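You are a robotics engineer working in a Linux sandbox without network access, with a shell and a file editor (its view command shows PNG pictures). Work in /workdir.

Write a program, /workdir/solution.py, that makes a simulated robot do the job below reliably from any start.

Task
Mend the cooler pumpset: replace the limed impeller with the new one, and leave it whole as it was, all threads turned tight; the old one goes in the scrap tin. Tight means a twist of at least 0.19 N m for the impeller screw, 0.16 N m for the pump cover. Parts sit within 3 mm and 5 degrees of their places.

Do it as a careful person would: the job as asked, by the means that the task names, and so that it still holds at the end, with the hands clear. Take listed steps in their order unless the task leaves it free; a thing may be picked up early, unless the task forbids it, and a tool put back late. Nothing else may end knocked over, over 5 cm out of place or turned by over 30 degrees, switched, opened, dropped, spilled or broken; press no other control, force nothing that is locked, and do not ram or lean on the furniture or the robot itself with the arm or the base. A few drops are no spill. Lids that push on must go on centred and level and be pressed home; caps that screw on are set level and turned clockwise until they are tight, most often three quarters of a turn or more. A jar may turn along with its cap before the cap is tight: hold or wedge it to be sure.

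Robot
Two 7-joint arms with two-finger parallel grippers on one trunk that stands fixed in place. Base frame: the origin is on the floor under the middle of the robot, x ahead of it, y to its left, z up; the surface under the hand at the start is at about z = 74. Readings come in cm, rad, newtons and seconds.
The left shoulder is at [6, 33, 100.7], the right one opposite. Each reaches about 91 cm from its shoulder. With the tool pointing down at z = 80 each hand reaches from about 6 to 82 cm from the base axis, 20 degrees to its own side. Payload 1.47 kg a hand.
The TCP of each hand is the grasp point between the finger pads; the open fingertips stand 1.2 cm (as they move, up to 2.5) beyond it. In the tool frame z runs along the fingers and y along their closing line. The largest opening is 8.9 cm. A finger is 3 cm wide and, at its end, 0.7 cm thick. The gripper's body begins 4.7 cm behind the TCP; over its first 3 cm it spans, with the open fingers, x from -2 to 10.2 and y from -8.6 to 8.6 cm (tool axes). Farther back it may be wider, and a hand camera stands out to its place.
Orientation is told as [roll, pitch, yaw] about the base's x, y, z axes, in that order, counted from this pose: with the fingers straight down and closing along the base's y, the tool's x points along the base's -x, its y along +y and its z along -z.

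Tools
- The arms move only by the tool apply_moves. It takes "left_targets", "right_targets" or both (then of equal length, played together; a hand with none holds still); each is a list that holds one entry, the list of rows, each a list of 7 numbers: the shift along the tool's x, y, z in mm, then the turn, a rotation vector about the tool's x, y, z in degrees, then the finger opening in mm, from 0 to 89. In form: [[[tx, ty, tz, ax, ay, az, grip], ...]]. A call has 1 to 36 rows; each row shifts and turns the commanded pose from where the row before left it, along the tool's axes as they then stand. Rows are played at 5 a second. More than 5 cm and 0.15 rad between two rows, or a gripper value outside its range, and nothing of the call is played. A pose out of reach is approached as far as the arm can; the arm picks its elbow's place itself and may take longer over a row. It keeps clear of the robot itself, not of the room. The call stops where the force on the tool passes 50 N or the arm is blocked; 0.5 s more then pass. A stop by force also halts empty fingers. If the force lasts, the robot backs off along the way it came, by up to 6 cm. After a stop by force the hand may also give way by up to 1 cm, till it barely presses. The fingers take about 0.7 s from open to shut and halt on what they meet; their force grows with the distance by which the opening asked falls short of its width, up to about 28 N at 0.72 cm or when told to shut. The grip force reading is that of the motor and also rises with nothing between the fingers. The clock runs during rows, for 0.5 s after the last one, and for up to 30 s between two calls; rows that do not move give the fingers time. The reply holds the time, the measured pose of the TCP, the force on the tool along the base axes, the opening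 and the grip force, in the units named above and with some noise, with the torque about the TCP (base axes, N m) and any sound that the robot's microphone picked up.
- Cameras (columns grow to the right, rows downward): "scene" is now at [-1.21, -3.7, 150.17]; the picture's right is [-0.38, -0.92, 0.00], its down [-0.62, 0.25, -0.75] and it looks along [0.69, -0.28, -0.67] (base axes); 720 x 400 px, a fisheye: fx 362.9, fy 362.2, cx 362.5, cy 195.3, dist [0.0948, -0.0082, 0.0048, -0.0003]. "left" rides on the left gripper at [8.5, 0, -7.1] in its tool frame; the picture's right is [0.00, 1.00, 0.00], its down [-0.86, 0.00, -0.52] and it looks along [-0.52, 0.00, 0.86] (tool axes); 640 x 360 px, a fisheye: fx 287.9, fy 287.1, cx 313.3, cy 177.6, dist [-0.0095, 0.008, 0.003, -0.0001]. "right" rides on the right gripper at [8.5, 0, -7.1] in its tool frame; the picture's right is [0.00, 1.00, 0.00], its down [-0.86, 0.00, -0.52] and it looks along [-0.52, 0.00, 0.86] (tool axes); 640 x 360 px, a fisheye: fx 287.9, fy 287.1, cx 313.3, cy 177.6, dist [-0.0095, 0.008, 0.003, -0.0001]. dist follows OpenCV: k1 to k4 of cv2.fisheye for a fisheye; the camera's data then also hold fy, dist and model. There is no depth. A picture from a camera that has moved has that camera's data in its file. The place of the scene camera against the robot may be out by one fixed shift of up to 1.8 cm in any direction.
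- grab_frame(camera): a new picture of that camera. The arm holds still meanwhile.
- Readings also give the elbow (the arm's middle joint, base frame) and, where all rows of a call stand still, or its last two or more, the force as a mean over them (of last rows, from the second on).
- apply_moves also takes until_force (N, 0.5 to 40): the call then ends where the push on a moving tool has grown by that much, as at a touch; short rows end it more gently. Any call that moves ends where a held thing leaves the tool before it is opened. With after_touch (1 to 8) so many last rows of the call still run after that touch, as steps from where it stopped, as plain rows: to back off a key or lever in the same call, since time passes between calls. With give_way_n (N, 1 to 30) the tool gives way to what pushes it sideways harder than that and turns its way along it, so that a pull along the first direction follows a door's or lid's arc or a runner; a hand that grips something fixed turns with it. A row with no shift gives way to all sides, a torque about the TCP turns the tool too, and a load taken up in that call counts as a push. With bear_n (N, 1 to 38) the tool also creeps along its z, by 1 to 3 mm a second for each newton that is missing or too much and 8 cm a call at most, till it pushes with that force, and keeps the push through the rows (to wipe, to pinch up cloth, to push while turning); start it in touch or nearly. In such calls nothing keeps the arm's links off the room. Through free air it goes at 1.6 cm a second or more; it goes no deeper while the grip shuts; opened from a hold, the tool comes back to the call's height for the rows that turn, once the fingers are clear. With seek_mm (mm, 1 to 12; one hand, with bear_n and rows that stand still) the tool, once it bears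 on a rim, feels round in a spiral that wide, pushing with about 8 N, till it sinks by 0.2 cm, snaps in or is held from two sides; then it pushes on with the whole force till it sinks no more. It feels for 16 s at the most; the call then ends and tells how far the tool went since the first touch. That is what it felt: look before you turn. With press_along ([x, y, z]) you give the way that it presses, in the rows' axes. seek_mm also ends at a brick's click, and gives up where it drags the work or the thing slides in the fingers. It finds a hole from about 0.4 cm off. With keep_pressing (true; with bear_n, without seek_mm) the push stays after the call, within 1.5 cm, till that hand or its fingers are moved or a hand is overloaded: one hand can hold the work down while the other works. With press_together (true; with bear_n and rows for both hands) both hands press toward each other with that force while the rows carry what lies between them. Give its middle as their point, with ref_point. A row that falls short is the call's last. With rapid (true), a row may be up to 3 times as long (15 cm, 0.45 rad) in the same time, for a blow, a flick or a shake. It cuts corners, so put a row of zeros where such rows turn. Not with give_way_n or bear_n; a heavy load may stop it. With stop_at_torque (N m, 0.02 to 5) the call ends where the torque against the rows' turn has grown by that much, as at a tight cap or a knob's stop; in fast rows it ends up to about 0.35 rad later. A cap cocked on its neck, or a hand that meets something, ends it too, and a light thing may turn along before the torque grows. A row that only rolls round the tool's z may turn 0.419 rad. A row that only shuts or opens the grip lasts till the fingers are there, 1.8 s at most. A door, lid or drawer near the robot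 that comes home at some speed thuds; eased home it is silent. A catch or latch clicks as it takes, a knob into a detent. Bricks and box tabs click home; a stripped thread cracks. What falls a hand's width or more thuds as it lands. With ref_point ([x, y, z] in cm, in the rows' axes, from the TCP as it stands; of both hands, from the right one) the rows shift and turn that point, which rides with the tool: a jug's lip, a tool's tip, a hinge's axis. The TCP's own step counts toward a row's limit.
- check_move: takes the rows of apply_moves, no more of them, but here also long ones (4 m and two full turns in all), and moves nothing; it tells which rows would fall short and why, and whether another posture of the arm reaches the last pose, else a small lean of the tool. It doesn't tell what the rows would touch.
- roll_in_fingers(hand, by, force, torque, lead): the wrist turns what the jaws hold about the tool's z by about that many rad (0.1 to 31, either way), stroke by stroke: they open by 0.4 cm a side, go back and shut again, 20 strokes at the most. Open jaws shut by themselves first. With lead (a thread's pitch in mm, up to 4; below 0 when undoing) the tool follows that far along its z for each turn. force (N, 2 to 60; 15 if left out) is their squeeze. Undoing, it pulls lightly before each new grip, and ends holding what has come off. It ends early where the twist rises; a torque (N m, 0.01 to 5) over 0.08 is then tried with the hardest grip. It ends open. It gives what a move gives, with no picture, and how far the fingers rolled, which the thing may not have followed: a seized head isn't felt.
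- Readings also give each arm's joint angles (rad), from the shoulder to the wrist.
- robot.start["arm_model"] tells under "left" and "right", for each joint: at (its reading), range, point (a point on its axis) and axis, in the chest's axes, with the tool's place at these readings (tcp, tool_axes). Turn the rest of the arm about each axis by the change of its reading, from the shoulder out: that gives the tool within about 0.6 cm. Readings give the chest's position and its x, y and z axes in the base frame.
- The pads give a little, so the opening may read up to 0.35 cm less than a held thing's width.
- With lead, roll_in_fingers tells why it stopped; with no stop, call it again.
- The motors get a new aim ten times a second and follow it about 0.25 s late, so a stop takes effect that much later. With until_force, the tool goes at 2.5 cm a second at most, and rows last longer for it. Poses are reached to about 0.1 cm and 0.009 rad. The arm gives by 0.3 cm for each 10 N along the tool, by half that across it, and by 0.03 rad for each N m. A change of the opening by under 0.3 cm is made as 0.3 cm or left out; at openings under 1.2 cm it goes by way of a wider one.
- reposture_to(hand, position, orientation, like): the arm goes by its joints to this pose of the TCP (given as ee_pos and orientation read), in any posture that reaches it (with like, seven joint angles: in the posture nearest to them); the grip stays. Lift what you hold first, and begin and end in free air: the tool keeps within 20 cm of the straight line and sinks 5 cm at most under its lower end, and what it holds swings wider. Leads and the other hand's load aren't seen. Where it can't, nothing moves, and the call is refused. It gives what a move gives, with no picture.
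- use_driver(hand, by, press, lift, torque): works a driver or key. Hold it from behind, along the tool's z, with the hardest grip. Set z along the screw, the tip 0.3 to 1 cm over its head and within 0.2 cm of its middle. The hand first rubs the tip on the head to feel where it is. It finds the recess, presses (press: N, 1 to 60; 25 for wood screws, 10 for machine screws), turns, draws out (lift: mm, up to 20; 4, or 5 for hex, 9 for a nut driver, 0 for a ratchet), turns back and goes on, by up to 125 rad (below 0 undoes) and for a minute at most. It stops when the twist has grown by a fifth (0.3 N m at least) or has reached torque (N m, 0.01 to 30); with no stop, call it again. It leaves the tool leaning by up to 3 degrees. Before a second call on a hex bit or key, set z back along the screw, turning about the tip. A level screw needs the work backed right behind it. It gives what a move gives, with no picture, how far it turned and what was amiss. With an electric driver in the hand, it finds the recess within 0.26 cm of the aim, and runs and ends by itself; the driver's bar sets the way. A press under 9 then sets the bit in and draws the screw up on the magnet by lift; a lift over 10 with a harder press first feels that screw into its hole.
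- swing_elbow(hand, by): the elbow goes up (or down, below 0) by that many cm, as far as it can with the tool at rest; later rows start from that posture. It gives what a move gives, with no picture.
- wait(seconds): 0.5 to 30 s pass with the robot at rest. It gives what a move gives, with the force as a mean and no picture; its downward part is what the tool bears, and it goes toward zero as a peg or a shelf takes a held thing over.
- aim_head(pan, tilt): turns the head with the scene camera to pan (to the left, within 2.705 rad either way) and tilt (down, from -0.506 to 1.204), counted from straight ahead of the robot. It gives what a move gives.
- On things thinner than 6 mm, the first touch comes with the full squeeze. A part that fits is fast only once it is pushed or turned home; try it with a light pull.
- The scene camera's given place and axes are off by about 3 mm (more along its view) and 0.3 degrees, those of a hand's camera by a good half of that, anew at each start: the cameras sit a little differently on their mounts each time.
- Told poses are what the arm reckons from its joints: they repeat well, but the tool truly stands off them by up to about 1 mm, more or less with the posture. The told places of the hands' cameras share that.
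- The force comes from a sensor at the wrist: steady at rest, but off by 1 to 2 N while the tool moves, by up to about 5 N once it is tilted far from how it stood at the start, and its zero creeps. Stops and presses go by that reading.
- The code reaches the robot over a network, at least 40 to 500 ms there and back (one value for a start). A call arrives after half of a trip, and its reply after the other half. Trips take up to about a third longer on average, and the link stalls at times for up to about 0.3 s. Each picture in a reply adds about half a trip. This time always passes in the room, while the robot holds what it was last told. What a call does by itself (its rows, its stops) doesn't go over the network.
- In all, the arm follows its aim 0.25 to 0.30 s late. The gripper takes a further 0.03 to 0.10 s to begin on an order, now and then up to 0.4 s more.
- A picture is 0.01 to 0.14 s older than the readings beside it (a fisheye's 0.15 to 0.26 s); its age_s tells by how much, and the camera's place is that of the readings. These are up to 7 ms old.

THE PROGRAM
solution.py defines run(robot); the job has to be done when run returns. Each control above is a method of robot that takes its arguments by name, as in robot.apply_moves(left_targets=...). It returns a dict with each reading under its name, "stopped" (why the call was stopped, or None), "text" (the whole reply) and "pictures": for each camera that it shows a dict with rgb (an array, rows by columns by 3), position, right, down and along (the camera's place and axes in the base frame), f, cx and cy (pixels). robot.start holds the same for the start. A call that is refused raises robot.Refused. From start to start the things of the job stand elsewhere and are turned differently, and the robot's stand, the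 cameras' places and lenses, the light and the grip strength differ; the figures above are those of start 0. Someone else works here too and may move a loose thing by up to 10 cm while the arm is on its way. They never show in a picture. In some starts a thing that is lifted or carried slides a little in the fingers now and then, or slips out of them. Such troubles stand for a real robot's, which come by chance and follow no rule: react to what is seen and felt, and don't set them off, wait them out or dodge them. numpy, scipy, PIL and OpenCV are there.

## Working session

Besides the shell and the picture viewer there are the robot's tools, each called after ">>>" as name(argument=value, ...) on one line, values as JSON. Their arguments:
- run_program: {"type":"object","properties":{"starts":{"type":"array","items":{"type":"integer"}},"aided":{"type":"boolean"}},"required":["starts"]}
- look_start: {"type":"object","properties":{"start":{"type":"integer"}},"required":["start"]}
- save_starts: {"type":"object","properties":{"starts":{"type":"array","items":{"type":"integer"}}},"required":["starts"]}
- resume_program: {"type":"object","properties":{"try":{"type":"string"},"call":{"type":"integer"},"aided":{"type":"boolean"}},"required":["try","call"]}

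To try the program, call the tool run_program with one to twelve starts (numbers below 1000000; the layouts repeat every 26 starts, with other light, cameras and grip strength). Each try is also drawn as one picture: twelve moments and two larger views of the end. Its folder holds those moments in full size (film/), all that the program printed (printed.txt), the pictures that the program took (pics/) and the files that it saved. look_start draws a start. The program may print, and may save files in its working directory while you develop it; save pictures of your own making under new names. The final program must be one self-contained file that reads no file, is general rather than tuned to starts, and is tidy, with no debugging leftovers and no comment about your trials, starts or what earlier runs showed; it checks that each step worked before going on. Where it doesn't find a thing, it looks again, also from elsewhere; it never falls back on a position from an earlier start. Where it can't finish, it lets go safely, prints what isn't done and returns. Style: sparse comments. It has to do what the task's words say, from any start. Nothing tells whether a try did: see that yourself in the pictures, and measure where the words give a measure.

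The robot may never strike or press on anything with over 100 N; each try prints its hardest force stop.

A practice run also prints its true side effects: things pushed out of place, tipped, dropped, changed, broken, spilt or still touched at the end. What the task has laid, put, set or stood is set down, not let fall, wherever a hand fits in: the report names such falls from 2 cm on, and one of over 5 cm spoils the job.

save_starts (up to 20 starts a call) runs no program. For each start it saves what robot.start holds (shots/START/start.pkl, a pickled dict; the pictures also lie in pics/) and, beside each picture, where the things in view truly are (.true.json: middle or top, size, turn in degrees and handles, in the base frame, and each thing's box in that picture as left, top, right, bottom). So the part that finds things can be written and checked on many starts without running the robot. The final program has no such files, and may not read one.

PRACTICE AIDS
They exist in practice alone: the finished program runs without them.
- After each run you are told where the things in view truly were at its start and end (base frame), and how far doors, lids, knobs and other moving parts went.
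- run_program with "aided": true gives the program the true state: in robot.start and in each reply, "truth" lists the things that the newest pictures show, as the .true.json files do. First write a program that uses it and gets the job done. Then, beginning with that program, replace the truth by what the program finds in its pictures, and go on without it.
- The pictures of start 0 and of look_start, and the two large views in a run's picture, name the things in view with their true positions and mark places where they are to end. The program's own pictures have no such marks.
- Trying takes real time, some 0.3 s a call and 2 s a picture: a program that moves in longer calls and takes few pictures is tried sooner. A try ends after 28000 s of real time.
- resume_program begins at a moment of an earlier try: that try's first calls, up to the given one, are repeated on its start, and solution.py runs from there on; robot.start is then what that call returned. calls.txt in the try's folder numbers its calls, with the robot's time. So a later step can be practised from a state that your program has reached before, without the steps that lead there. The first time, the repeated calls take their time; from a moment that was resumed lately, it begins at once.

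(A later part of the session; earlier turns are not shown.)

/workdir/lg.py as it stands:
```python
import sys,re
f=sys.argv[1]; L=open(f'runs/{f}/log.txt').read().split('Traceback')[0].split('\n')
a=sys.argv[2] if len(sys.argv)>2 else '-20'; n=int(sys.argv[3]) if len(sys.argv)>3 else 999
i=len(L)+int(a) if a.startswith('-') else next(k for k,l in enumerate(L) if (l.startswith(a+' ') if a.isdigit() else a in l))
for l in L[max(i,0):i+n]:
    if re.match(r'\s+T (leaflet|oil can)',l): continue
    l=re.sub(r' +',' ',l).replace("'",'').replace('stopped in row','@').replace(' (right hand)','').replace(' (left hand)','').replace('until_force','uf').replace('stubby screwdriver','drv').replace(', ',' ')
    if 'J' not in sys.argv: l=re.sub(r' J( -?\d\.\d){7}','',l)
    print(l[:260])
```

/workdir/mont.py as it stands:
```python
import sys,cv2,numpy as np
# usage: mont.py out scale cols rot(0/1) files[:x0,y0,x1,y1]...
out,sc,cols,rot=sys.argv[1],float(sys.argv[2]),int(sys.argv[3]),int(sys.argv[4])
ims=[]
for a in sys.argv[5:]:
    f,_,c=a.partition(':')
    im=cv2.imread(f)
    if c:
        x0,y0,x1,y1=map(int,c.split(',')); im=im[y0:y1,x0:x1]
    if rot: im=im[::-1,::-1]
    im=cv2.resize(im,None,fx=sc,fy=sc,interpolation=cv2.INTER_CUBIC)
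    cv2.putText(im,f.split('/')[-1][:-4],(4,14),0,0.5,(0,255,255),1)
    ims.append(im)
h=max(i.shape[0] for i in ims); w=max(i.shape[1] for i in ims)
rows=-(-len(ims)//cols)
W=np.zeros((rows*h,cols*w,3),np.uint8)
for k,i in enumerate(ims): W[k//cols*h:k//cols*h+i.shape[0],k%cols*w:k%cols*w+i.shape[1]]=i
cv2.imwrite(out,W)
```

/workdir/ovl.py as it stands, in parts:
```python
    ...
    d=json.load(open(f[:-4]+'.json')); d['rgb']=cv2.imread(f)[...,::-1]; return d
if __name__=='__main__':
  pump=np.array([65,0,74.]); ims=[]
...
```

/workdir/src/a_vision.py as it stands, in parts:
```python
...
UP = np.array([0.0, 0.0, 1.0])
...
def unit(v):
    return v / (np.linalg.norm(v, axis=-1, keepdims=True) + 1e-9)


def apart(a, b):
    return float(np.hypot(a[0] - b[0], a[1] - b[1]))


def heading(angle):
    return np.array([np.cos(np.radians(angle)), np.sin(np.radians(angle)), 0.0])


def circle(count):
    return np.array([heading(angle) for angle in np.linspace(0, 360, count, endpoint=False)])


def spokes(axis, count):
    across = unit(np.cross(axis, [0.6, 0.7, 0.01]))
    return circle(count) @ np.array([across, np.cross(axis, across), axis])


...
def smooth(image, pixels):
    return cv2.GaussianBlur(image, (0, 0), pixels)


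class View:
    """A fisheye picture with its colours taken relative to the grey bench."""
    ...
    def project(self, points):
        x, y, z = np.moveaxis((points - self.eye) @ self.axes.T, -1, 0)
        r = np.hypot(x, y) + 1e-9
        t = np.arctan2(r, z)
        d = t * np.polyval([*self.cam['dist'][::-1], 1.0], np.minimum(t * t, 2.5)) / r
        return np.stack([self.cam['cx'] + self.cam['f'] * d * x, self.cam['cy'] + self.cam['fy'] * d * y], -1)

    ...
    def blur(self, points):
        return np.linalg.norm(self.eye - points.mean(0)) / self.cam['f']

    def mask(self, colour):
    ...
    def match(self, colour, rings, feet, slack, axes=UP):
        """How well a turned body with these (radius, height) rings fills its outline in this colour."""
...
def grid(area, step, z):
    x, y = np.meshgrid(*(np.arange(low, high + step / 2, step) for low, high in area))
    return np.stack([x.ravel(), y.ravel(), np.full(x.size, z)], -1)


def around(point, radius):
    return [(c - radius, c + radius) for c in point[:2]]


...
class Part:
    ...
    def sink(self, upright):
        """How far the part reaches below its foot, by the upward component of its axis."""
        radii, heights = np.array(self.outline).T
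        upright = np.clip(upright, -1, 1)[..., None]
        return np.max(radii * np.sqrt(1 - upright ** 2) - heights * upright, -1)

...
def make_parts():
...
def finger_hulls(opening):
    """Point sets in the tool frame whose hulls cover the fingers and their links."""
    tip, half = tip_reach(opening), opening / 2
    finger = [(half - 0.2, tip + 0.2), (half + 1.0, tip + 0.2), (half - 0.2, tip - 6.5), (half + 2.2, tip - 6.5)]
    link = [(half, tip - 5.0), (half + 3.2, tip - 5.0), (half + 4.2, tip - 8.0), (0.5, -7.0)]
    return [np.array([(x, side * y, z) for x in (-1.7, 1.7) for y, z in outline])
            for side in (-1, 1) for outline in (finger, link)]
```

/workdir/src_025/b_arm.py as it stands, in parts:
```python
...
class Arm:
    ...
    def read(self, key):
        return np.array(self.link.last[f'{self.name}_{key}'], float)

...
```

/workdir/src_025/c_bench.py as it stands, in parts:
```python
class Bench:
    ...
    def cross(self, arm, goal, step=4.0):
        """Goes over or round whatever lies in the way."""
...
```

```bash
cd /workdir; for a in "378 125 13" "378 172 11" "378 203 16" "378 239 9"; do set -- $a; echo "== $1"; python3 lg.py 026_start$1 $2 $3 | sed 's/stops so far.*//; s/press_along[^}]*//' | cut -c1-200 | grep -v route; done
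```

```text
== 378
125 t305.3 R r2 [38.19 2.29 76.78] [ -0.2 -10.2 -30.8] F [-0.7 0.4 0.3] Tz 0.0 w 3.53 
 T drv [40.6 0.9 75.7] tilt 18 yaw -31.0 rel [-2.55 0.05 1.56]
126 t311.8 R r28 [68.75 -32.42 88.8] [ -0.3 63. -91.1] F [-0.3 -3.4 2.3] Tz -0.03 w 3.53 
 T drv [68.8 -32.2 85.9] tilt 74 yaw -92.0 rel [-2.48 0.05 1.51]
127 t312.8 R r2 [68.74 -32.37 89.22] [ -0.3 63. -91.1] F [-0.4 -3.4 2.0] Tz -0.05 w 3.53 
 T drv [68.8 -32.2 86.3] tilt 74 yaw -92.0 rel [-2.52 0.06 1.48]
128 t315.6 R r26 {uf: 5.85} [68.81 -32.33 86.78] [ -0.3 63. -91.1] F [-0.2 -3.3 3.0] Tz -0.03 w 3.46 @ 11: TOUCH 
 T drv [68.8 -32.2 83.8] tilt 74 yaw -91.0 rel [-2.6 -0.01 1.47]
129 t316.9 R r18 {uf: 5.85} [68.81 -32.33 86.78] [ -0.3 63. -91.1] F [-0.6 -3.4 3.3] Tz -0.03 w 3.46 @ 3: TOUCH 
130 t334.1 R r3 {bear_n: 5 seek_mm: 5 } [68.33 -32.32 86.5] [ -0.2 62.8 -91.5] F [-0.5 -4.8 6.7] Tz -0.03 w 3.43 the right tool went since the first touch: [-0.49 0.03 -0.3] 
 T drv [68.5 -32.6 83.7] tilt 66 yaw -86.0 rel [-2.62 0.18 1.03]
131 t335.3 R r18 {uf: 6.0} [68.28 -32.2 86.41] [ -0.4 63. -91.5] F [-0.3 -3.5 2.2] Tz -0.02 w 3.43 @ 3: TOUCH 
== 378
172 t430.9 R r2 [65.78 -41.7 76.91] [ 0. -10. 103.] F [0.1 -0.5 0.1] Tz 0.0 w 3.2 
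173 t437.5 R r29 [68.65 -32.62 89.13] [ -0.8 65. -92.5] F [-0.6 -3.6 2.3] Tz -0.06 w 3.2 
 T drv [68.2 -31.9 86.1] tilt 82 yaw -147.0 rel [-2.45 -0.45 1.92]
174 t438.6 R r2 [68.64 -32.64 89.57] [ -0.7 65. -92.5] F [-0.5 -3.5 2.0] Tz -0.05 w 3.2 
 T drv [68.2 -31.9 86.6] tilt 82 yaw -146.0 rel [-2.39 -0.45 1.91]
175 t441.5 R r26 {uf: 5.85} [68.71 -32.57 86.8] [ -0.8 65. -92.5] F [-0.5 -3.2 3.1] Tz -0.06 w 3.2 @ 12: TOUCH 
 T drv [68.3 -31.8 83.8] tilt 82 yaw -146.0 rel [-2.4 -0.42 1.96]
176 t442.8 R r17 {uf: 5.85} [68.67 -32.58 86.8] [ -0.4 65.1 -92.2] F [-0.8 -3.5 3.7] Tz -0.04 w 3.2 @ 3: TOUCH 
 T drv [68.2 -31.9 83.8] tilt 82 yaw -146.0 rel [-2.44 -0.48 1.87]
177 t460.0 R r3 {bear_n: 5 seek_mm: 5 } [68.42 -33.09 86.63] [ 0.5 64.7 -91.3] F [0.8 -3.3 6.5] Tz 0.0 w 3.2 the right tool went since the first touch: [-0.28 -0.51 -0.2] 
== 378
203 t524.7 R r2 [58.76 -39.32 76.93] [ 0. -9.9 64.9] F [-0.1 -0.2 0.3] Tz 0.01 w 3.56 
204 t531.3 R r29 [68.21 -31.15 89.18] [ -0.3 64.5 124.8] F [-0.5 2.9 0.7] Tz -0.14 w 3.56 
 T drv [68.5 -31.6 86.2] tilt 74 yaw 125.0 rel [-2.46 0.03 1.77]
205 t532.4 R r2 [68.23 -31.14 89.6] [ -0.4 64.5 124.7] F [-0.4 3.1 0.7] Tz -0.16 w 3.56 
 T drv [68.5 -31.6 86.6] tilt 74 yaw 125.0 rel [-2.48 0.05 1.77]
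206 t535.3 R r26 {uf: 5.85} [68.32 -31.1 86.77] [ -0.4 64.5 124.8] F [-0.4 2.9 1.6] Tz -0.16 w 3.56 @ 12: TOUCH 
 T drv [68.6 -31.5 83.8] tilt 74 yaw 125.0 rel [-2.47 0.01 1.72]
207 t536.5 R r17 {uf: 5.85} [68.28 -31.1 86.77] [ -0.4 64.5 124.8] F [-0.5 3.0 2.0] Tz -0.15 w 3.56 @ 3: TOUCH 
208 t553.8 R r3 {bear_n: 5 seek_mm: 5 } [68.58 -30.7 86.69] [ -0.3 64.3 124.8] F [-2.1 3.8 6.8] Tz -0.12 w 3.56 the right tool went since the first touch: [0.3 0.41 -0.09] 
 T drv [68.8 -31.0 83.8] tilt 71 yaw 123.0 rel [-2.44 -0. 1.59]
209 t555.1 R r18 {uf: 6.0} [68.57 -30.78 86.64] [ -0.2 64.5 124.9] F [-0.7 2.7 2.4] Tz -0.16 w 3.56 @ 3: TOUCH 
 T drv [68.8 -31.0 83.8] tilt 69 yaw 123.0 rel [-2.43 -0.06 1.5 ]
 >> hole screwdriver 0 4.5
210 t556.2 R r2 [67.89 -30.69 87.06] [ 0.4 64.9 125.5] F [-0.3 3.2 0.8] Tz -0.18 w 3.56 
 T drv [68.1 -30.9 84.2] tilt 70 yaw 123.0 rel [-2.47 -0.06 1.48]
== 378
239 t639.0 R r2 [62.56 -52.19 77.02] [ 0.1 45. 153.6] F [-1.2 2.3 1.2] Tz -0.1 w 3.6 
240 t645.2 R r27 [68.8 -32.58 89.76] [ 0.3 -30. 93.6] F [-0.3 -1.9 0.1] Tz -0.02 w 3.6 
 T drv [69.0 -31.4 86.1] tilt 90 yaw -13.0 rel [ 0.82 -0.29 3.75]
241 t646.2 R r2 [68.77 -32.67 90.17] [ 0.2 -29.9 93.6] F [-0.3 -1.8 0.0] Tz -0.01 w 3.6 
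 T drv [69.0 -31.5 86.5] tilt 90 yaw -13.0 rel [ 0.83 -0.31 3.76]
242 t649.2 R r26 {uf: 5.85} [68.81 -32.57 87.41] [ 0.2 -29.9 93.6] F [-0.1 -1.9 1.0] Tz -0.02 w 3.6 @ 12: TOUCH 
 T drv [69.0 -31.4 83.7] tilt 90 yaw -14.0 rel [ 0.85 -0.27 3.79]
243 t650.5 R r17 {uf: 5.85} [68.82 -32.57 87.41] [ 0.2 -30. 93.6] F [-0.4 -1.8 1.5] Tz -0.01 w 3.6 @ 3: TOUCH 
```

```bash
cd /workdir; for a in "378 319 1" "378 348 1" "376 81 1" "368 66 1" "365 411 1"; do set -- $a; echo "== $1"; grep -B1 -A3 "^$2 t" runs/026_start$1/log.txt | sed 's/stops so far.*//' | cut -c1-260; done; cat slides.py | head -30; grep -l "left the tool" runs/*/log.txt | wc -l
```

```text
== 378
   >> route right screwdriver 0 [ 58. -39.  77.] [ 69. -32.  89.] [82, 82, 83, 84, 84, 84, 85, 88, 88, 88, 89, 89, 89]
319 t860.1 R r17  [59.86, -37.64, 83.75] [  -2.9    3.4 -111.5] F [-0.2, -0.6, 0.2] Tz 0.01 w 0.0 J -1.1 0.8 1.2 1.8 -0.7 1.1 -0.8 stopped in row 6 (right hand): the held thing left the tool 
        T stubby screwdriver [58.5, -48.3, 75.4] tilt 83 yaw -136.0 
   >> TROUBLE the screwdriver slipped out of the fingers
   >> route right None 0 [ 60. -38.  84.] [ 61. -34.  86.] [84, 85, 86, 86]
== 378
   >> route right screwdriver 0 [ 58. -39.  77.] [ 69. -32.  89.] [82, 82, 83, 84, 84, 84, 87, 88, 88, 88, 88, 88]
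348 t922.5 R r17  [58.99, -38.34, 82.88] [  -2.1    3.  -110. ] F [0.0, -0.9, 0.4] Tz 0.01 w 0.0 J -1.1 0.8 1.1 1.9 -0.7 1.0 -0.9 stopped in row 5 (right hand): the held thing left the tool 
        T stubby screwdriver [57.7, -43.6, 75.3] tilt 113 yaw -108.0 
   >> TROUBLE the screwdriver slipped out of the fingers
   >> END
== 376
   >> route right screwdriver 0 [39. 15. 77.] [ 68. -33.  89.] [81, 81, 82, 82, 83, 85, 85, 86, 86, 86, 85, 89, 91, 91, 91, 91, 89, 89, 89, 89, 89]
81 t212.1 R r30  [42.09, 9.59, 82.2] [  3.8  -7.5 -69.8] F [0.3, -0.7, -0.4] Tz 0.0 w 0.0 J 0.1 0.7 0.9 1.8 -0.8 1.1 -0.5 stopped in row 6 (right hand): the held thing left the tool
        T stubby screwdriver [40.9, 12.8, 75.5] tilt 77 yaw -55.0 rel [ 4.27 -0.42  6.18]
   >> TROUBLE the screwdriver slipped out of the fingers
   >> route right None 0 [42. 10. 82.] [40. 13. 86.] [83, 85, 86, 86]
== 368
   >> route right screwdriver 0 [ 69. -22.  87.] [ 65.   5. 102.] [88, 88, 88, 88, 88, 88, 88, 88, 88, 88, 88, 91, 96, 101, 102, 102, 102]
66 t193.8 R r22  [66.02, -2.57, 100.68] [  0.6  -0.5 -18.8] F [0.1, -0.1, 0.1] Tz 0.0 w 0.0 J 0.3 0.9 0.6 0.7 -0.4 1.6 -2.2 stopped in row 18 (right hand): the held thing left the tool heard: thud
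        T stubby screwdriver [72.7, -3.1, 75.6] tilt 0 yaw -96.0 
   >> TROUBLE the screwdriver slipped out of the fingers
   >> route right None 0 [ 66.  -3. 101.] [65.  8. 96.] [100, 100, 99, 98, 97, 97, 97, 97]
== 365
   >> route right screw 0 [47. 11. 77.] [50.  1. 83.] [81, 81, 82, 82, 82, 83, 85, 87, 89, 89, 89]
411 t1228.1 R r28  [48.21, 7.25, 82.8] [ -7.6  20.3 -90.9] F [0.5, -0.3, -0.4] Tz 0.02 w 0.0 J -0.1 0.7 0.8 1.9 -0.2 0.7 -0.8 stopped in row 11 (right hand): the held thing left the tool
        T impeller screw [47.6, 10.8, 74.5] tilt 60 yaw -169.0 
   >> TROUBLE the screw slipped out of the fingers
   >> STEP screw trip
import re,glob,sys
import numpy as np
for f in sorted(glob.glob(f'runs/{sys.argv[1]}_*/log.txt')):
    last={}; w=9; call=''
    for l in open(f):
        m=re.match(r'(\d+) t(\S+) (\w) (\S+).*? w (\S+)',l)
        if m:
            w=float(m.group(5)); call=m.group(1)+' '+m.group(4); 
            if 'left the tool' in l or 'thud' in l: print(f[5:-8],call,'LOST',l[l.index(' w '):][:8], 'thud' in l)
            if last.get('w') is not None and abs(w-last['w'])>0.25: last={}
            last['w']=w; continue
        m=re.match(r'\s+T (.*?) \[.* tilt (\S+) yaw \S+ rel \[(.*)\]',l)
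        if m:
            n=m.group(1); r=np.array(m.group(3).split(),float); t=int(m.group(2))
            if n in last and 0.5<w<3.4 and np.linalg.norm(r-last[n][0])>0.22 and abs(w-{'pump strainer':2.8,'pump cover':2.96,'stubby screwdriver':3.3,'impeller screw':.88}.get(n,1.85))<.15:
                print(f[5:-8],call,n,last[n][0],'->',r,'tilt',last[n][1],t,'w',w)
            last[n]=(r,t)
24
```

```bash
cd /workdir; ls runs/026_start364/pics | grep png | tr '\n' ' '; echo; ls runs/026_start376/pics | grep png | tr '\n' ' '; P=runs/026_start364/pics; Q=runs/026_start376/pics; python3 lg.py 026_start364 58 8 | cut -c1-150
```

```text
000_left.png 000_right.png 000_scene.png 005_scene.png 006_left.png 007_right.png 015_right.png 062_right.png 072_right.png 075_right.png 077_right.png 084_scene.png 085_left.png 086_right.png 090_scene.png 091_left.png 092_right.png 096_scene.png 097_left.png 098_right.png 102_scene.png 103_left.png 104_right.png 108_scene.png 109_left.png 110_right.png 116_right.png 118_right.png 121_right.png 127_scene.png 128_left.png 129_right.png 135_right.png 137_right.png 139_right.png 142_right.png 144_right.png 146_right.png 
000_left.png 000_right.png 000_scene.png 005_scene.png 006_left.png 007_right.png 015_right.png 061_right.png 074_right.png 076_right.png 079_right.png 081_right.png 084_right.png 086_right.png 096_right.png 099_right.png 101_right.png 108_right.png 111_right.png 113_right.png 115_right.png 117_right.png 120_right.png 147_right.png 156_right.png 158_right.png 161_right.png 166_scene.png 167_left.png 168_right.png 175_left.png 177_left.png 179_left.png 181_left.png 183_left.png 185_left.png 58 t148.3 R r20 [54.92 -54.02 101.97] [ 0. -0.1 93.4] F [0.3 -0.3 -1.0] Tz 0.0 w 8.88 
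59 t150.0 L reposture_to [42.02 39.97 111.03] [-17. -1.2 41. ] F [0.7 0.8 0.1] Tz -0.05 w 8.88 
60 t155.2 R reposture_to [41.99 -40.03 111.04] [ 17. -1. -41.1] F [0.2 -0.3 0.2] Tz 0.03 w 8.88 
61 t156.6 R aim_head {pan: -0.3 tilt: 0.9} [42.0 -40.04 111.05] [ 17. -1. -41.2] F [0.1 -0.3 0.1] Tz 0.02 w 8.88 
62 grab_frame {camera: scene}
63 grab_frame {camera: left}
64 grab_frame {camera: right}
 >> find new impeller None None None 0.0
```

```bash
cd /workdir; P=runs/026_start364/pics; Q=runs/026_start376/pics; python3 mont.py v/a.png 0.8 3 0 $P/084_scene.png $P/085_left.png $P/086_right.png $P/090_scene.png $P/091_left.png $P/092_right.png $P/096_scene.png $P/097_left.png $P/098_right.png $Q/166_scene.png $Q/167_left.png $Q/168_right.png
```

```text
(no output)
```

View /workdir/v/a.png

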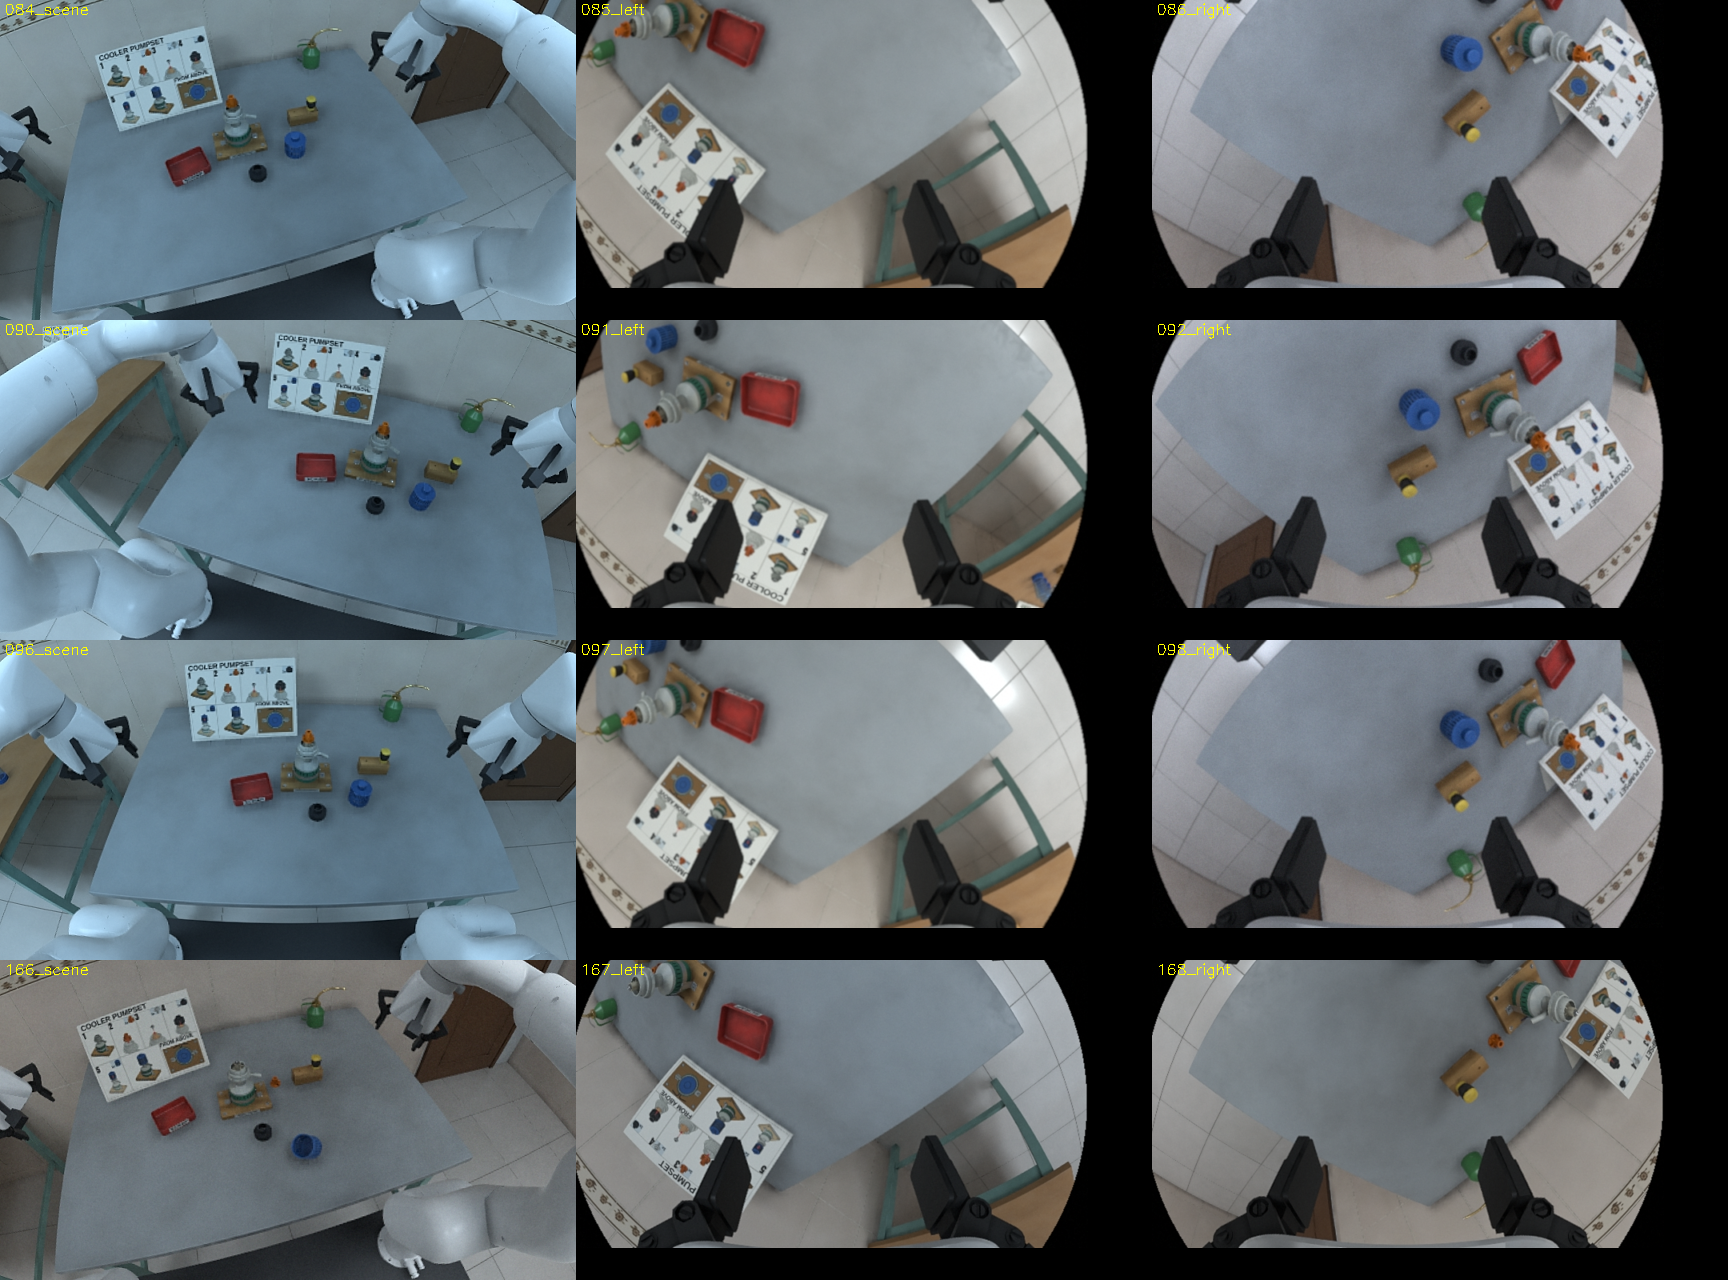

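```bash
cd /workdir; cat > ds.py <<'E'
# data set of screw views from the logs of runs
import re,glob,json,pickle,sys,numpy as np
out=[]
for d in sorted(sum([glob.glob(f'runs/{r}_start*') for r in sys.argv[1:]],[])):
    pics=sorted(f for f in glob.glob(d+'/pics/*.png') if '/000_' not in f); pics.sort(key=lambda f:int(f.split('/')[-1].split('_')[0]))
    got=[]; T={}; ee={}; k=0; rec=None; at=None; step=None; pump=None
    for l in open(d+'/log.txt'):
        m=re.match(r'(\d+) t\S+ (\w) \S+ (\{.*?\} )?\s*(\[.*?\]) (\[.*?\]) F.* w (\S+)',l)
        if m: ee[m[2]]=(json.loads(m[4]),np.array(m[5][1:-1].split(),float),float(m[6]))
        m=re.match(r"(\d+) grab_frame \{'camera': '(\w+)'",l)
        if m:
            assert m[2] in pics[k],(d,l,pics[k]); got.append((pics[k],ee.get(m[2][0].upper()),dict(T))); k+=1; n=int(m[1])
            if step=='remove_impeller' and rec is None and len(got)==k0+4: rec=got[-4:]
        m=re.match(r'\s+T (.*?) (\[.*?\]) tilt (\S+) yaw (\S+)',l)
        if m: T[m[1]]=(json.loads(m[2]),float(m[3]) if m[3]!='None' else 0,float(m[4]))
        m=re.match(r'\s+>> STEP (\S+)',l)
        if m: step=m[1]; k0=len(got)
        m=re.match(r'\s+>> PUMP \[(.*)\]',l)
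        if m: pump=np.array(m[1].split(),float)
        m=re.match(r'\s+>> find (screw|limed impeller|screwdriver|cover|strainer|new impeller) (changes|None|\[.*?\]) (\[.*?\]|None) (\[.*?\]|None) (\S+)',l)
        if m:
            vec=lambda s: np.array(s[1:-1].split(),float) if s[0]=='[' else None
            foot=vec(m[3]); at=foot
            kind='changes' if m[2]=='changes' else 'over' if m[2]=='None' else 'near'
            out.append(dict(kind=kind,part=m[1],run=d[5:],n=n,views=got[-4 if kind=='changes' else -3:],rec=rec,foot=foot,axis=vec(m[4]),guess=vec(m[2]),score=float(m[5]),T=dict(T),pump=pump))
        m=re.match(r'\s+>> across screw (\S+)',l)
        if m: out.append(dict(kind='close',part='screw',run=d[5:],n=n,views=got[-3:],at=at+[0,0,1.16],est=float(m[1]),T=dict(T),pump=pump))
pickle.dump(out,open('ds.pkl','wb'))
from collections import Counter
print(Counter((e['kind'],e['part']) for e in out))
E
python3 ds.py 026
cat > dsl.py <<'E'
import pickle,sys,json,cv2,numpy as np
exec(''.join(open('src/'+f).read() for f in ['a_vision.py','b_arm.py','c_bench.py']))
def log(*a): pass
np.set_printoptions(precision=2,suppress=True)
DS=pickle.load(open('ds.pkl','rb'))
def load(f):
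    d=json.load(open(f[:-4]+'.json')); d['rgb']=cv2.imread(f)[...,::-1]; return d
def view(v):
    f,ee,_=v
    if 'scene' in f: return View(load(f))
    R=Rotation.from_euler('xyz',ee[1],degrees=True).as_matrix()*[-1,1,-1]
    return View(load(f),[p@R.T+ee[0] for p in finger_hulls(ee[2])])
E
cat > t1.py <<'E'
from dsl import *
ims=[]
E=[e for e in DS if e['kind']=='close']
for e in E[int(sys.argv[1]):int(sys.argv[2])]:
    c,t,y=e['T']['impeller screw']; row=[]
    for v in e['views']:
        V=view(v); p=V.project(e['at']); s=V.blur(e['at'][None])
        M=np.array([[1,0,0],[0,1,0.]]); k=140/(4.4/s); M=np.array([[k,0,70-k*p[0]],[0,k,70-k*p[1]]])
        row.append(cv2.warpAffine(np.ascontiguousarray(V.cam['rgb'][...,::-1]),M,(140,140),flags=cv2.INTER_CUBIC))
    im=np.hstack(row); cv2.putText(im,'%s:%d T%d e%d d%.1f'%(e['run'][-3:],e['n'],t,e['est'],apart(c,e['at'])),(2,12),0,0.45,(0,255,255),1); ims.append(im)
while len(ims)%4: ims.append(ims[0]*0)
cv2.imwrite('v/a.png',np.vstack([np.hstack(ims[i:i+4]) for i in range(0,len(ims),4)]))
E
python3 t1.py 0 36
```

```text
Counter({('close', 'screw'): 62, ('changes', 'screw'): 55, ('near', 'screwdriver'): 25, ('near', 'screw'): 10, ('over', 'screwdriver'): 7, ('over', 'new impeller'): 6, ('near', 'cover'): 4, ('changes', 'limed impeller'): 3, ('near', 'limed impeller'): 3, ('near', 'new impeller'): 2, ('near', 'strainer'): 1, ('over', 'strainer'): 1})
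```

View /workdir/v/a.png

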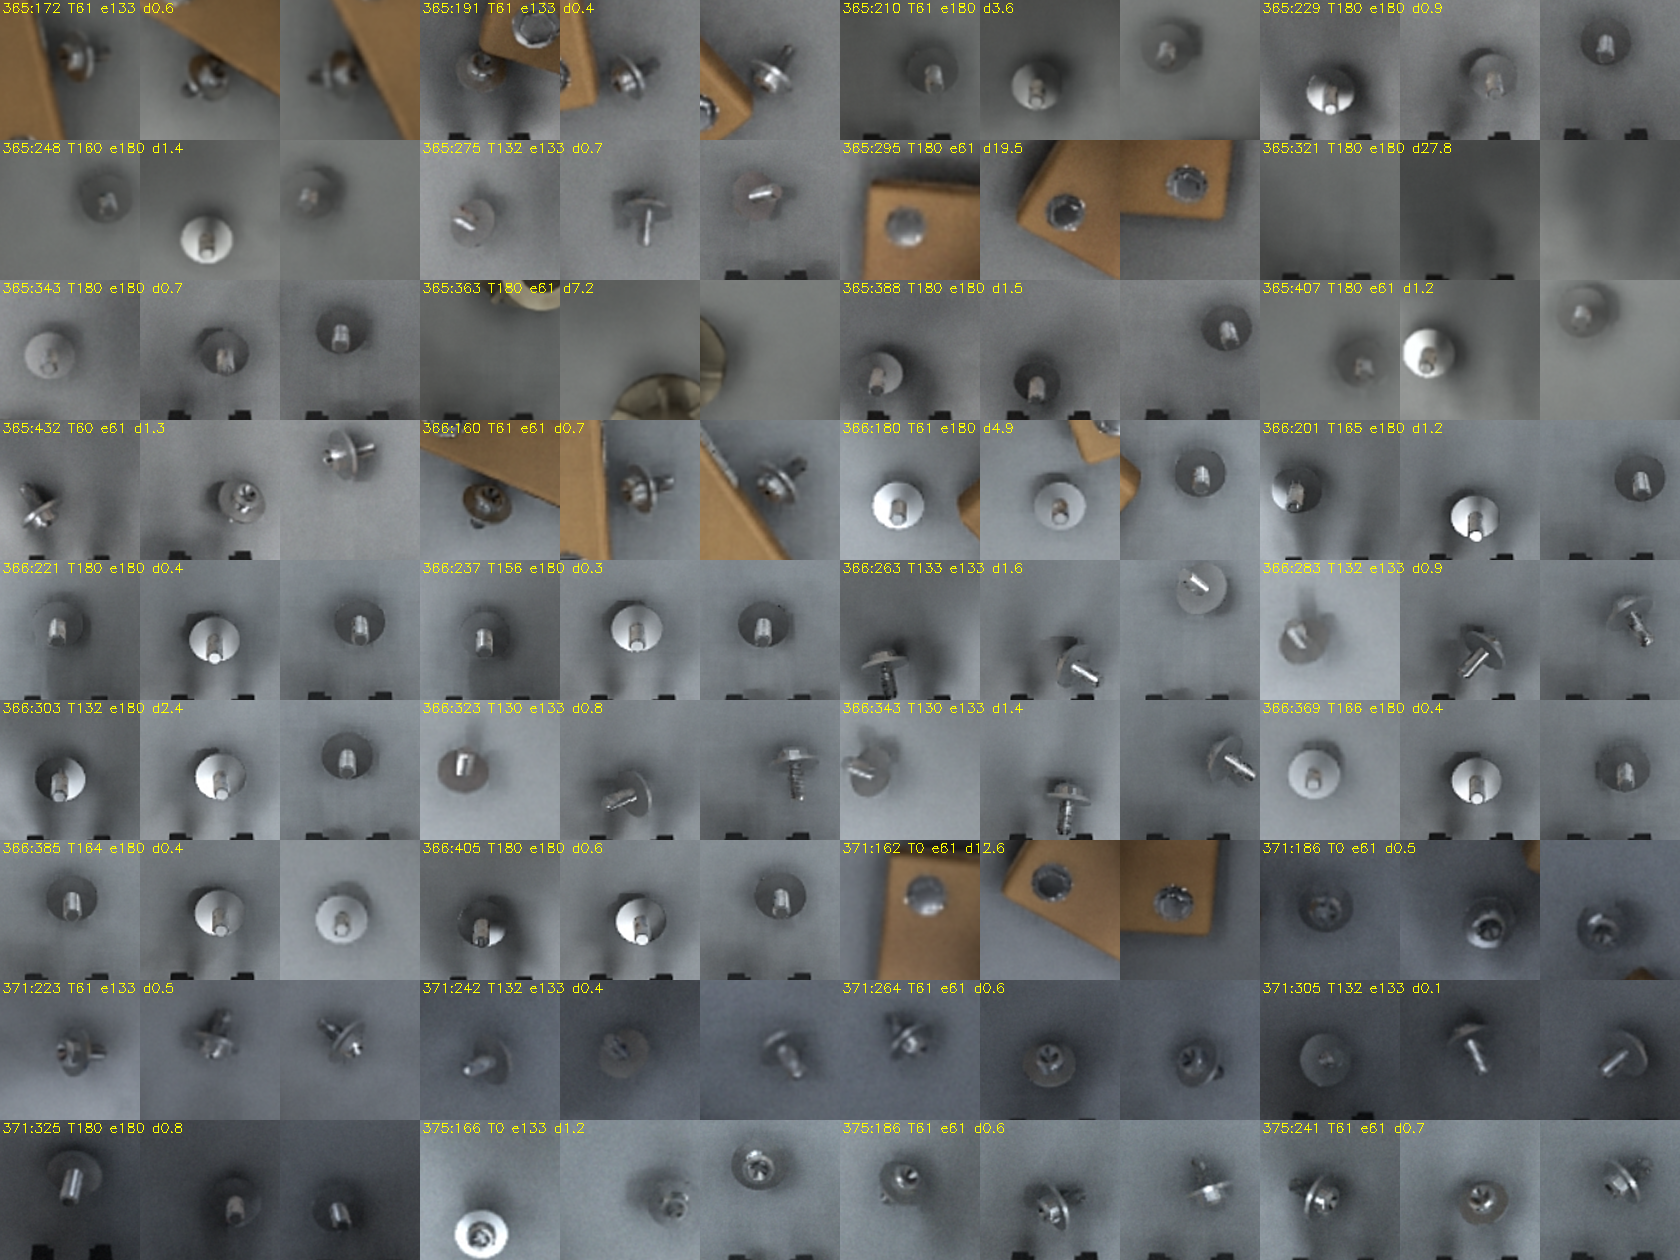

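```bash
cd /workdir; python3 t1.py 36 62
```

```text
(no output)
```

View /workdir/v/a.png

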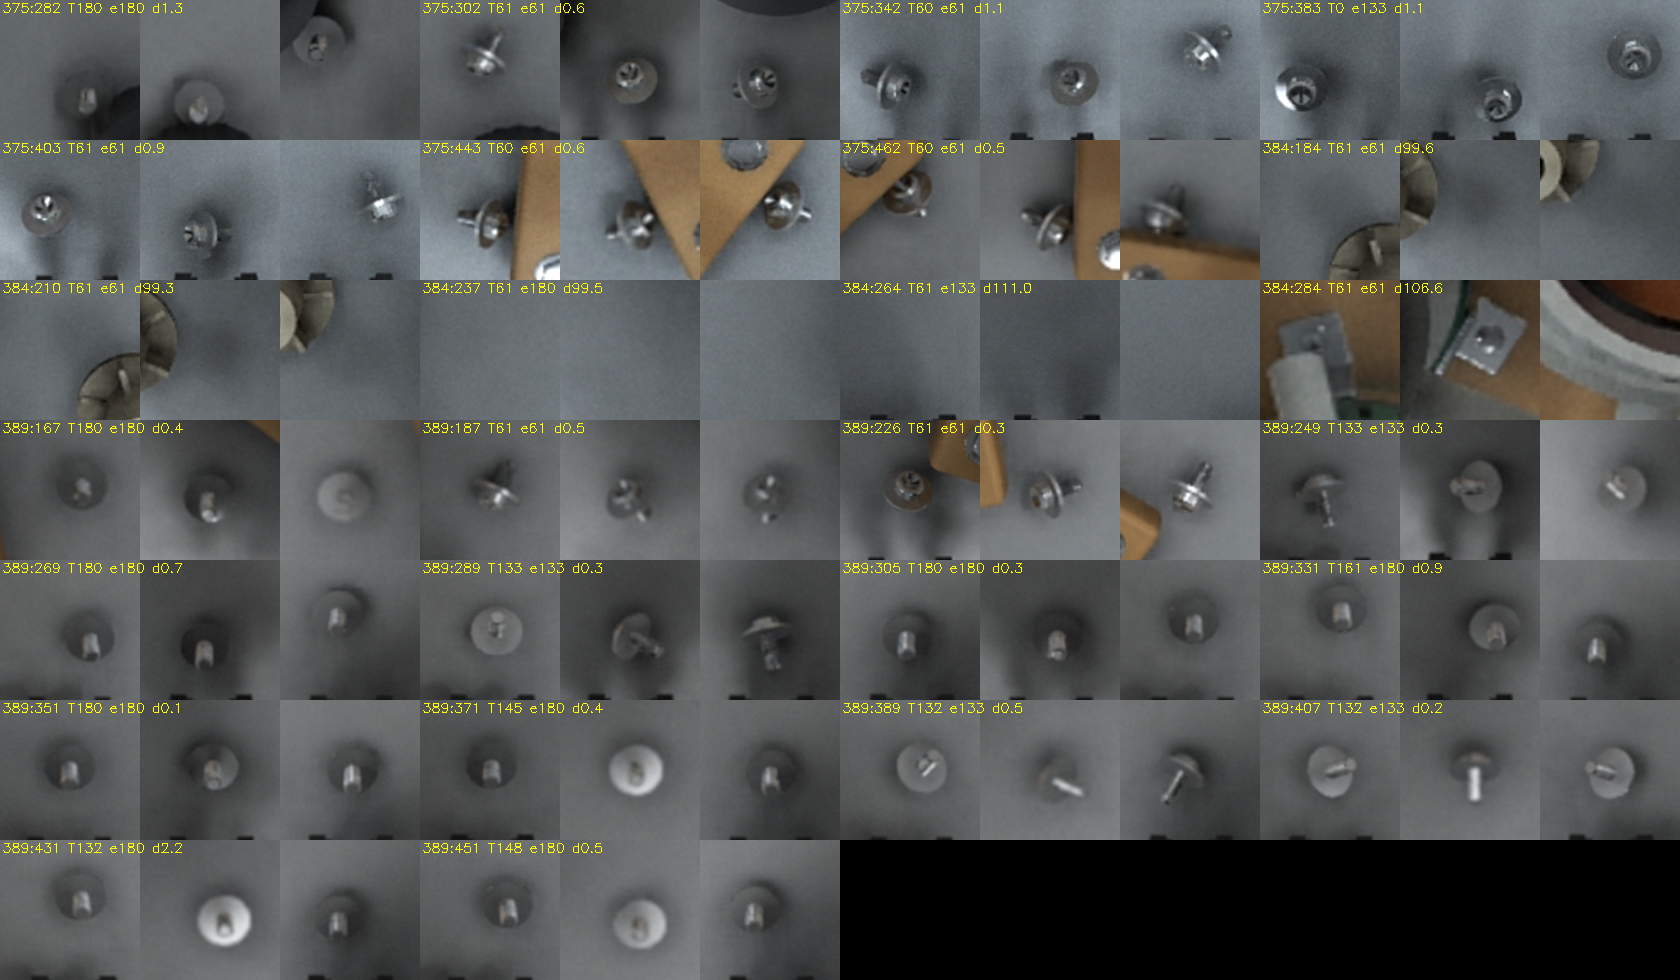

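```bash
cd /workdir; cat > t2.py <<'E'
from dsl import *
import time
LAB=[61,61,180,180,180,133,-1,-1,180,-1,180,180,61,61,180,180,180,180,133,133,180,133,133,180,180,180,-1,0,61,133,61,133,180,0,61,61,
180,61,61,0,61,61,61,-1,-1,-1,-1,-1,180,61,61,133,180,133,180,180,180,180,133,133,180,180]
E=[e for e in DS if e['kind']=='close'][:62]
screw=make_parts()[4]
VS=[[view(v) for v in e['views']] for e in E]
def edges(view, flange, axis, P):
    sight = unit(flange - view.eye)
    across, ring = unit(np.cross(sight, axis)), spokes(axis, 24)
    shank = [height * axis + side * across for height in np.linspace(-1.05, -0.1, 8) for side in (-P['sh'], P['sh'])]
    points = np.vstack([0.8 * ring, P['hr'] * ring[::2] + P['hh'] * axis, shank])
    tangents = np.vstack([np.cross(axis, ring), np.cross(axis, ring[::2]), np.tile(axis, (16, 1))])
    w=np.concatenate([np.ones(24),np.full(12,P['wh']),np.full(16,P['ws'])])
    behind = points @ axis / (sight @ axis)
    shown = (behind < 0.01) | (np.linalg.norm(points - behind[:, None] * sight, axis=1) > 0.8)
    return flange + points[shown], tangents[shown], w[shown]
def attitude(self, views, P):
    n=2*P['n']+1
    shifts, grains, options = grid(around(np.zeros(2), P['n']*P['st']), P['st'], 0.0), [], {}
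    for view in views:
        tone = view.tone - smooth(view.tone, P['hp'])
        slope = cv2.Sobel(tone, -1, 1, 0) + 1j * cv2.Sobel(tone, -1, 0, 1)
        grain = slope ** 2 / (abs(slope) + 1e-9) / (abs(slope) + P['k']) * view.seen
        if P.get('grey'): grain*=cv2.erode(smooth(view.mask('grey'),2),np.ones((P['grey'],)*2))
        grains.append(np.float32(np.dstack([grain.real, grain.imag])))
    for tilt, toward in [(0,UP*0),(180,UP*0),*product((61, 133), circle(P['az']))]:
        axis = np.array([toward, UP]).T @ heading(90 - tilt)[:2]
        flange, score = self.at + (self.sink(axis[2]) + self.middle * axis[2] - self.LYING) * UP, 0
        for view, grain in zip(views, grains):
            points, tangents, w = edges(view, flange, axis, P)
            pixels = view.project(points)
            runs = (view.project(points + 0.01 * tangents) - pixels) @ [1, 1j] * 100 * view.blur(points)*w
            normals = -runs ** 2 / (abs(runs) + 1e-9)
            moved = np.float32(pixels + (view.project(flange + shifts) - view.project(flange))[:, None])
            fits = (cv2.remap(grain, moved, None, cv2.INTER_LINEAR).reshape(n*n,-1) @ np.float32(np.column_stack([normals.real,normals.imag]).ravel())).reshape(n, n)
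            score += cv2.dilate(fits, np.ones((P['d'], P['d']))) + 0.2 * fits - P['b'] * abs(runs).sum()
        if score.max()>options.get(tilt,[-99])[0]: options[tilt]=(score.max(), flange + shifts[score.argmax()], axis)
    return options
P0=dict(n=22,st=0.08,hp=1.5,k=0.24,d=5,b=0.04,sh=.18,hr=.42,hh=.34,wh=1,ws=1,az=24)
def ev(verbose=False,**ch):
    P={**P0,**ch}; mar=[]; pos=[]; neg=[]; bad=[]
    for i,(e,vs,l) in enumerate(zip(E,VS,LAB)):
        screw.at=e['at']; o=attitude(screw,vs,P); best=max(o,key=lambda t:o[t][0])
        if l<0: neg.append(o[best][0])
        else:
            pos.append(o[best][0]); m=o[l][0]/max(o[t][0] for t in o if t!=l); mar.append(m)
            if m<1: bad.append((i,l,best))
        if verbose: print(i,l,best,{t:int(o[t][0]) for t in o},(o[best][1]-e['T']['impeller screw'][0])[:2])
    print(ch,'bad',bad,'margin',np.percentile(mar,[5,20,50]),'pos',np.sort(pos)[:4].round(),'neg',np.sort(neg).round(),flush=True)
if __name__=='__main__':
    t=time.time(); ev(True); print(time.time()-t)
E
python3 t2.py
```

```text
0 61 133 {0: 20, 180: 20, 61: 20, 133: 20} [0.44 0.04]
1 61 61 {0: 15, 180: 9, 61: 20, 133: 17} [ 0.1  -0.12]
2 180 180 {0: 13, 180: 23, 61: 12, 133: 16} [0.18 3.84]
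3 180 180 {0: 14, 180: 27, 61: 14, 133: 14} [0.04 0.02]
4 180 180 {0: 18, 180: 26, 61: 14, 133: 19} [ 0.26 -0.1 ]
5 133 133 {0: 10, 180: 9, 61: 13, 133: 23} [ 0.1  -0.34]
6 -1 61 {0: 15, 180: 13, 61: 16, 133: 13} [16.18 -7.94]
7 -1 180 {0: -2, 180: -1, 61: -2, 133: -1} [ -3.26 -27.54]
8 180 180 {0: 14, 180: 28, 61: 13, 133: 13} [ 0.02 -0.06]
9 -1 61 {0: 9, 180: 7, 61: 15, 133: 10} [ 3.34 -5.86]
10 180 180 {0: 15, 180: 26, 61: 15, 133: 13} [ 0.06 -0.06]
11 180 180 {0: 17, 180: 18, 61: 14, 133: 16} [-0.06 -0.04]
12 61 61 {0: 10, 180: 11, 61: 20, 133: 17} [-0.   -0.32]
13 61 61 {0: 25, 180: 18, 61: 29, 133: 25} [0.4 0. ]
14 180 180 {0: 39, 180: 42, 61: 18, 133: 24} [0.08 4.68]
15 180 180 {0: 25, 180: 36, 61: 17, 133: 20} [ 0.02 -0.04]
16 180 180 {0: 20, 180: 32, 61: 15, 133: 19} [-0.02  0.  ]
17 180 180 {0: 21, 180: 33, 61: 17, 133: 17} [ 0.14 -0.16]
18 133 133 {0: 11, 180: 8, 61: 12, 133: 23} [0.18 0.1 ]
19 133 133 {0: 12, 180: 10, 61: 17, 133: 30} [-0.1  -0.24]
20 180 180 {0: 26, 180: 38, 61: 24, 133: 17} [-1.66 -2.24]
21 133 133 {0: 15, 180: 14, 61: 15, 133: 32} [-0.18 -0.2 ]
22 133 133 {0: 12, 180: 7, 61: 13, 133: 24} [ 0.1  -0.22]
23 180 180 {0: 35, 180: 41, 61: 18, 133: 22} [-0.14  0.26]
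24 180 180 {0: 32, 180: 41, 61: 19, 133: 20} [-0.2   0.24]
25 180 180 {0: 25, 180: 34, 61: 17, 133: 21} [0.  0.1]
26 -1 61 {0: 11, 180: 14, 61: 15, 133: 13} [13.   -1.38]
27 0 0 {0: 25, 180: 9, 61: 14, 133: 13} [-0.08  0.02]
28 61 133 {0: 7, 180: 9, 61: 11, 133: 16} [0.02 0.5 ]
29 133 133 {0: 15, 180: 9, 61: 12, 133: 22} [-0.26  0.04]
30 61 61 {0: 15, 180: 13, 61: 24, 133: 18} [ 0.26 -0.16]
31 133 133 {0: 13, 180: 8, 61: 12, 133: 28} [0.26 0.04]
32 180 180 {0: 12, 180: 21, 61: 11, 133: 14} [-0.08 -0.04]
33 0 0 {0: 32, 180: 17, 61: 19, 133: 16} [ 0.06 -0.12]
34 61 61 {0: 10, 180: 8, 61: 21, 133: 14} [0.18 0.16]
35 61 61 {0: 10, 180: 11, 61: 16, 133: 16} [-0.02 -0.18]
36 180 180 {0: 21, 180: 22, 61: 19, 133: 14} [ 0.14 -0.08]
37 61 61 {0: 12, 180: 10, 61: 24, 133: 15} [0.18 0.16]
38 61 133 {0: 13, 180: 12, 61: 17, 133: 18} [ 0.44 -0.36]
39 0 0 {0: 34, 180: 11, 61: 15, 133: 15} [-0.02  0.02]
40 61 61 {0: 12, 180: 10, 61: 19, 133: 13} [0.26 0.1 ]
41 61 61 {0: 18, 180: 13, 61: 29, 133: 22} [-0.02 -0.58]
42 61 61 {0: 15, 180: 14, 61: 20, 133: 19} [ 0.2  -0.42]
43 -1 61 {0: 13, 180: 16, 61: 22, 133: 15} [-12.18 -97.74]
44 -1 61 {0: 14, 180: 15, 61: 21, 133: 16} [-11.98 -97.86]
45 -1 0 {0: 0, 180: 0, 61: 0, 133: 0} [-10.3 -99.9]
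46 -1 61 {0: 0, 180: 0, 61: 0, 133: 0} [ -11.94 -111.34]
47 -1 61 {0: 14, 180: 10, 61: 18, 133: 16} [  -0.66 -105.3 ]
48 180 0 {0: 25, 180: 24, 61: 15, 133: 15} [ 0.12 -0.08]
49 61 61 {0: 9, 180: 8, 61: 18, 133: 11} [0.16 0.16]
50 61 61 {0: 13, 180: 10, 61: 25, 133: 17} [0.42 0.02]
51 133 133 {0: 15, 180: 14, 61: 17, 133: 24} [ 0.08 -0.3 ]
52 180 180 {0: 11, 180: 22, 61: 10, 133: 9} [-0.12  0.1 ]
53 133 133 {0: 17, 180: 13, 61: 13, 133: 25} [0.02 0.22]
54 180 180 {0: 11, 180: 19, 61: 10, 133: 10} [-0.04 -0.1 ]
55 180 180 {0: 16, 180: 22, 61: 10, 133: 13} [-0.14  0.26]
56 180 180 {0: 15, 180: 22, 61: 11, 133: 11} [-0.08  0.1 ]
57 180 180 {0: 24, 180: 26, 61: 12, 133: 19} [-0.3 -0.4]
58 133 133 {0: 12, 180: 9, 61: 13, 133: 27} [0.12 0.28]
59 133 133 {0: 21, 180: 17, 61: 14, 133: 33} [ 0.32 -0.08]
60 180 180 {0: 26, 180: 29, 61: 13, 133: 17} [ 1.8  -0.68]
61 180 180 {0: 21, 180: 27, 61: 11, 133: 15} [-0.26  0.42]
{} bad [(0, 61, 133), (28, 61, 133), (38, 61, 133), (48, 180, 0)] margin [0.97 1.12 1.44] pos [16. 17. 18. 18.] neg [-2. -0.  1. 15. 16. 16. 19. 21. 22.]
24.234862089157104
```

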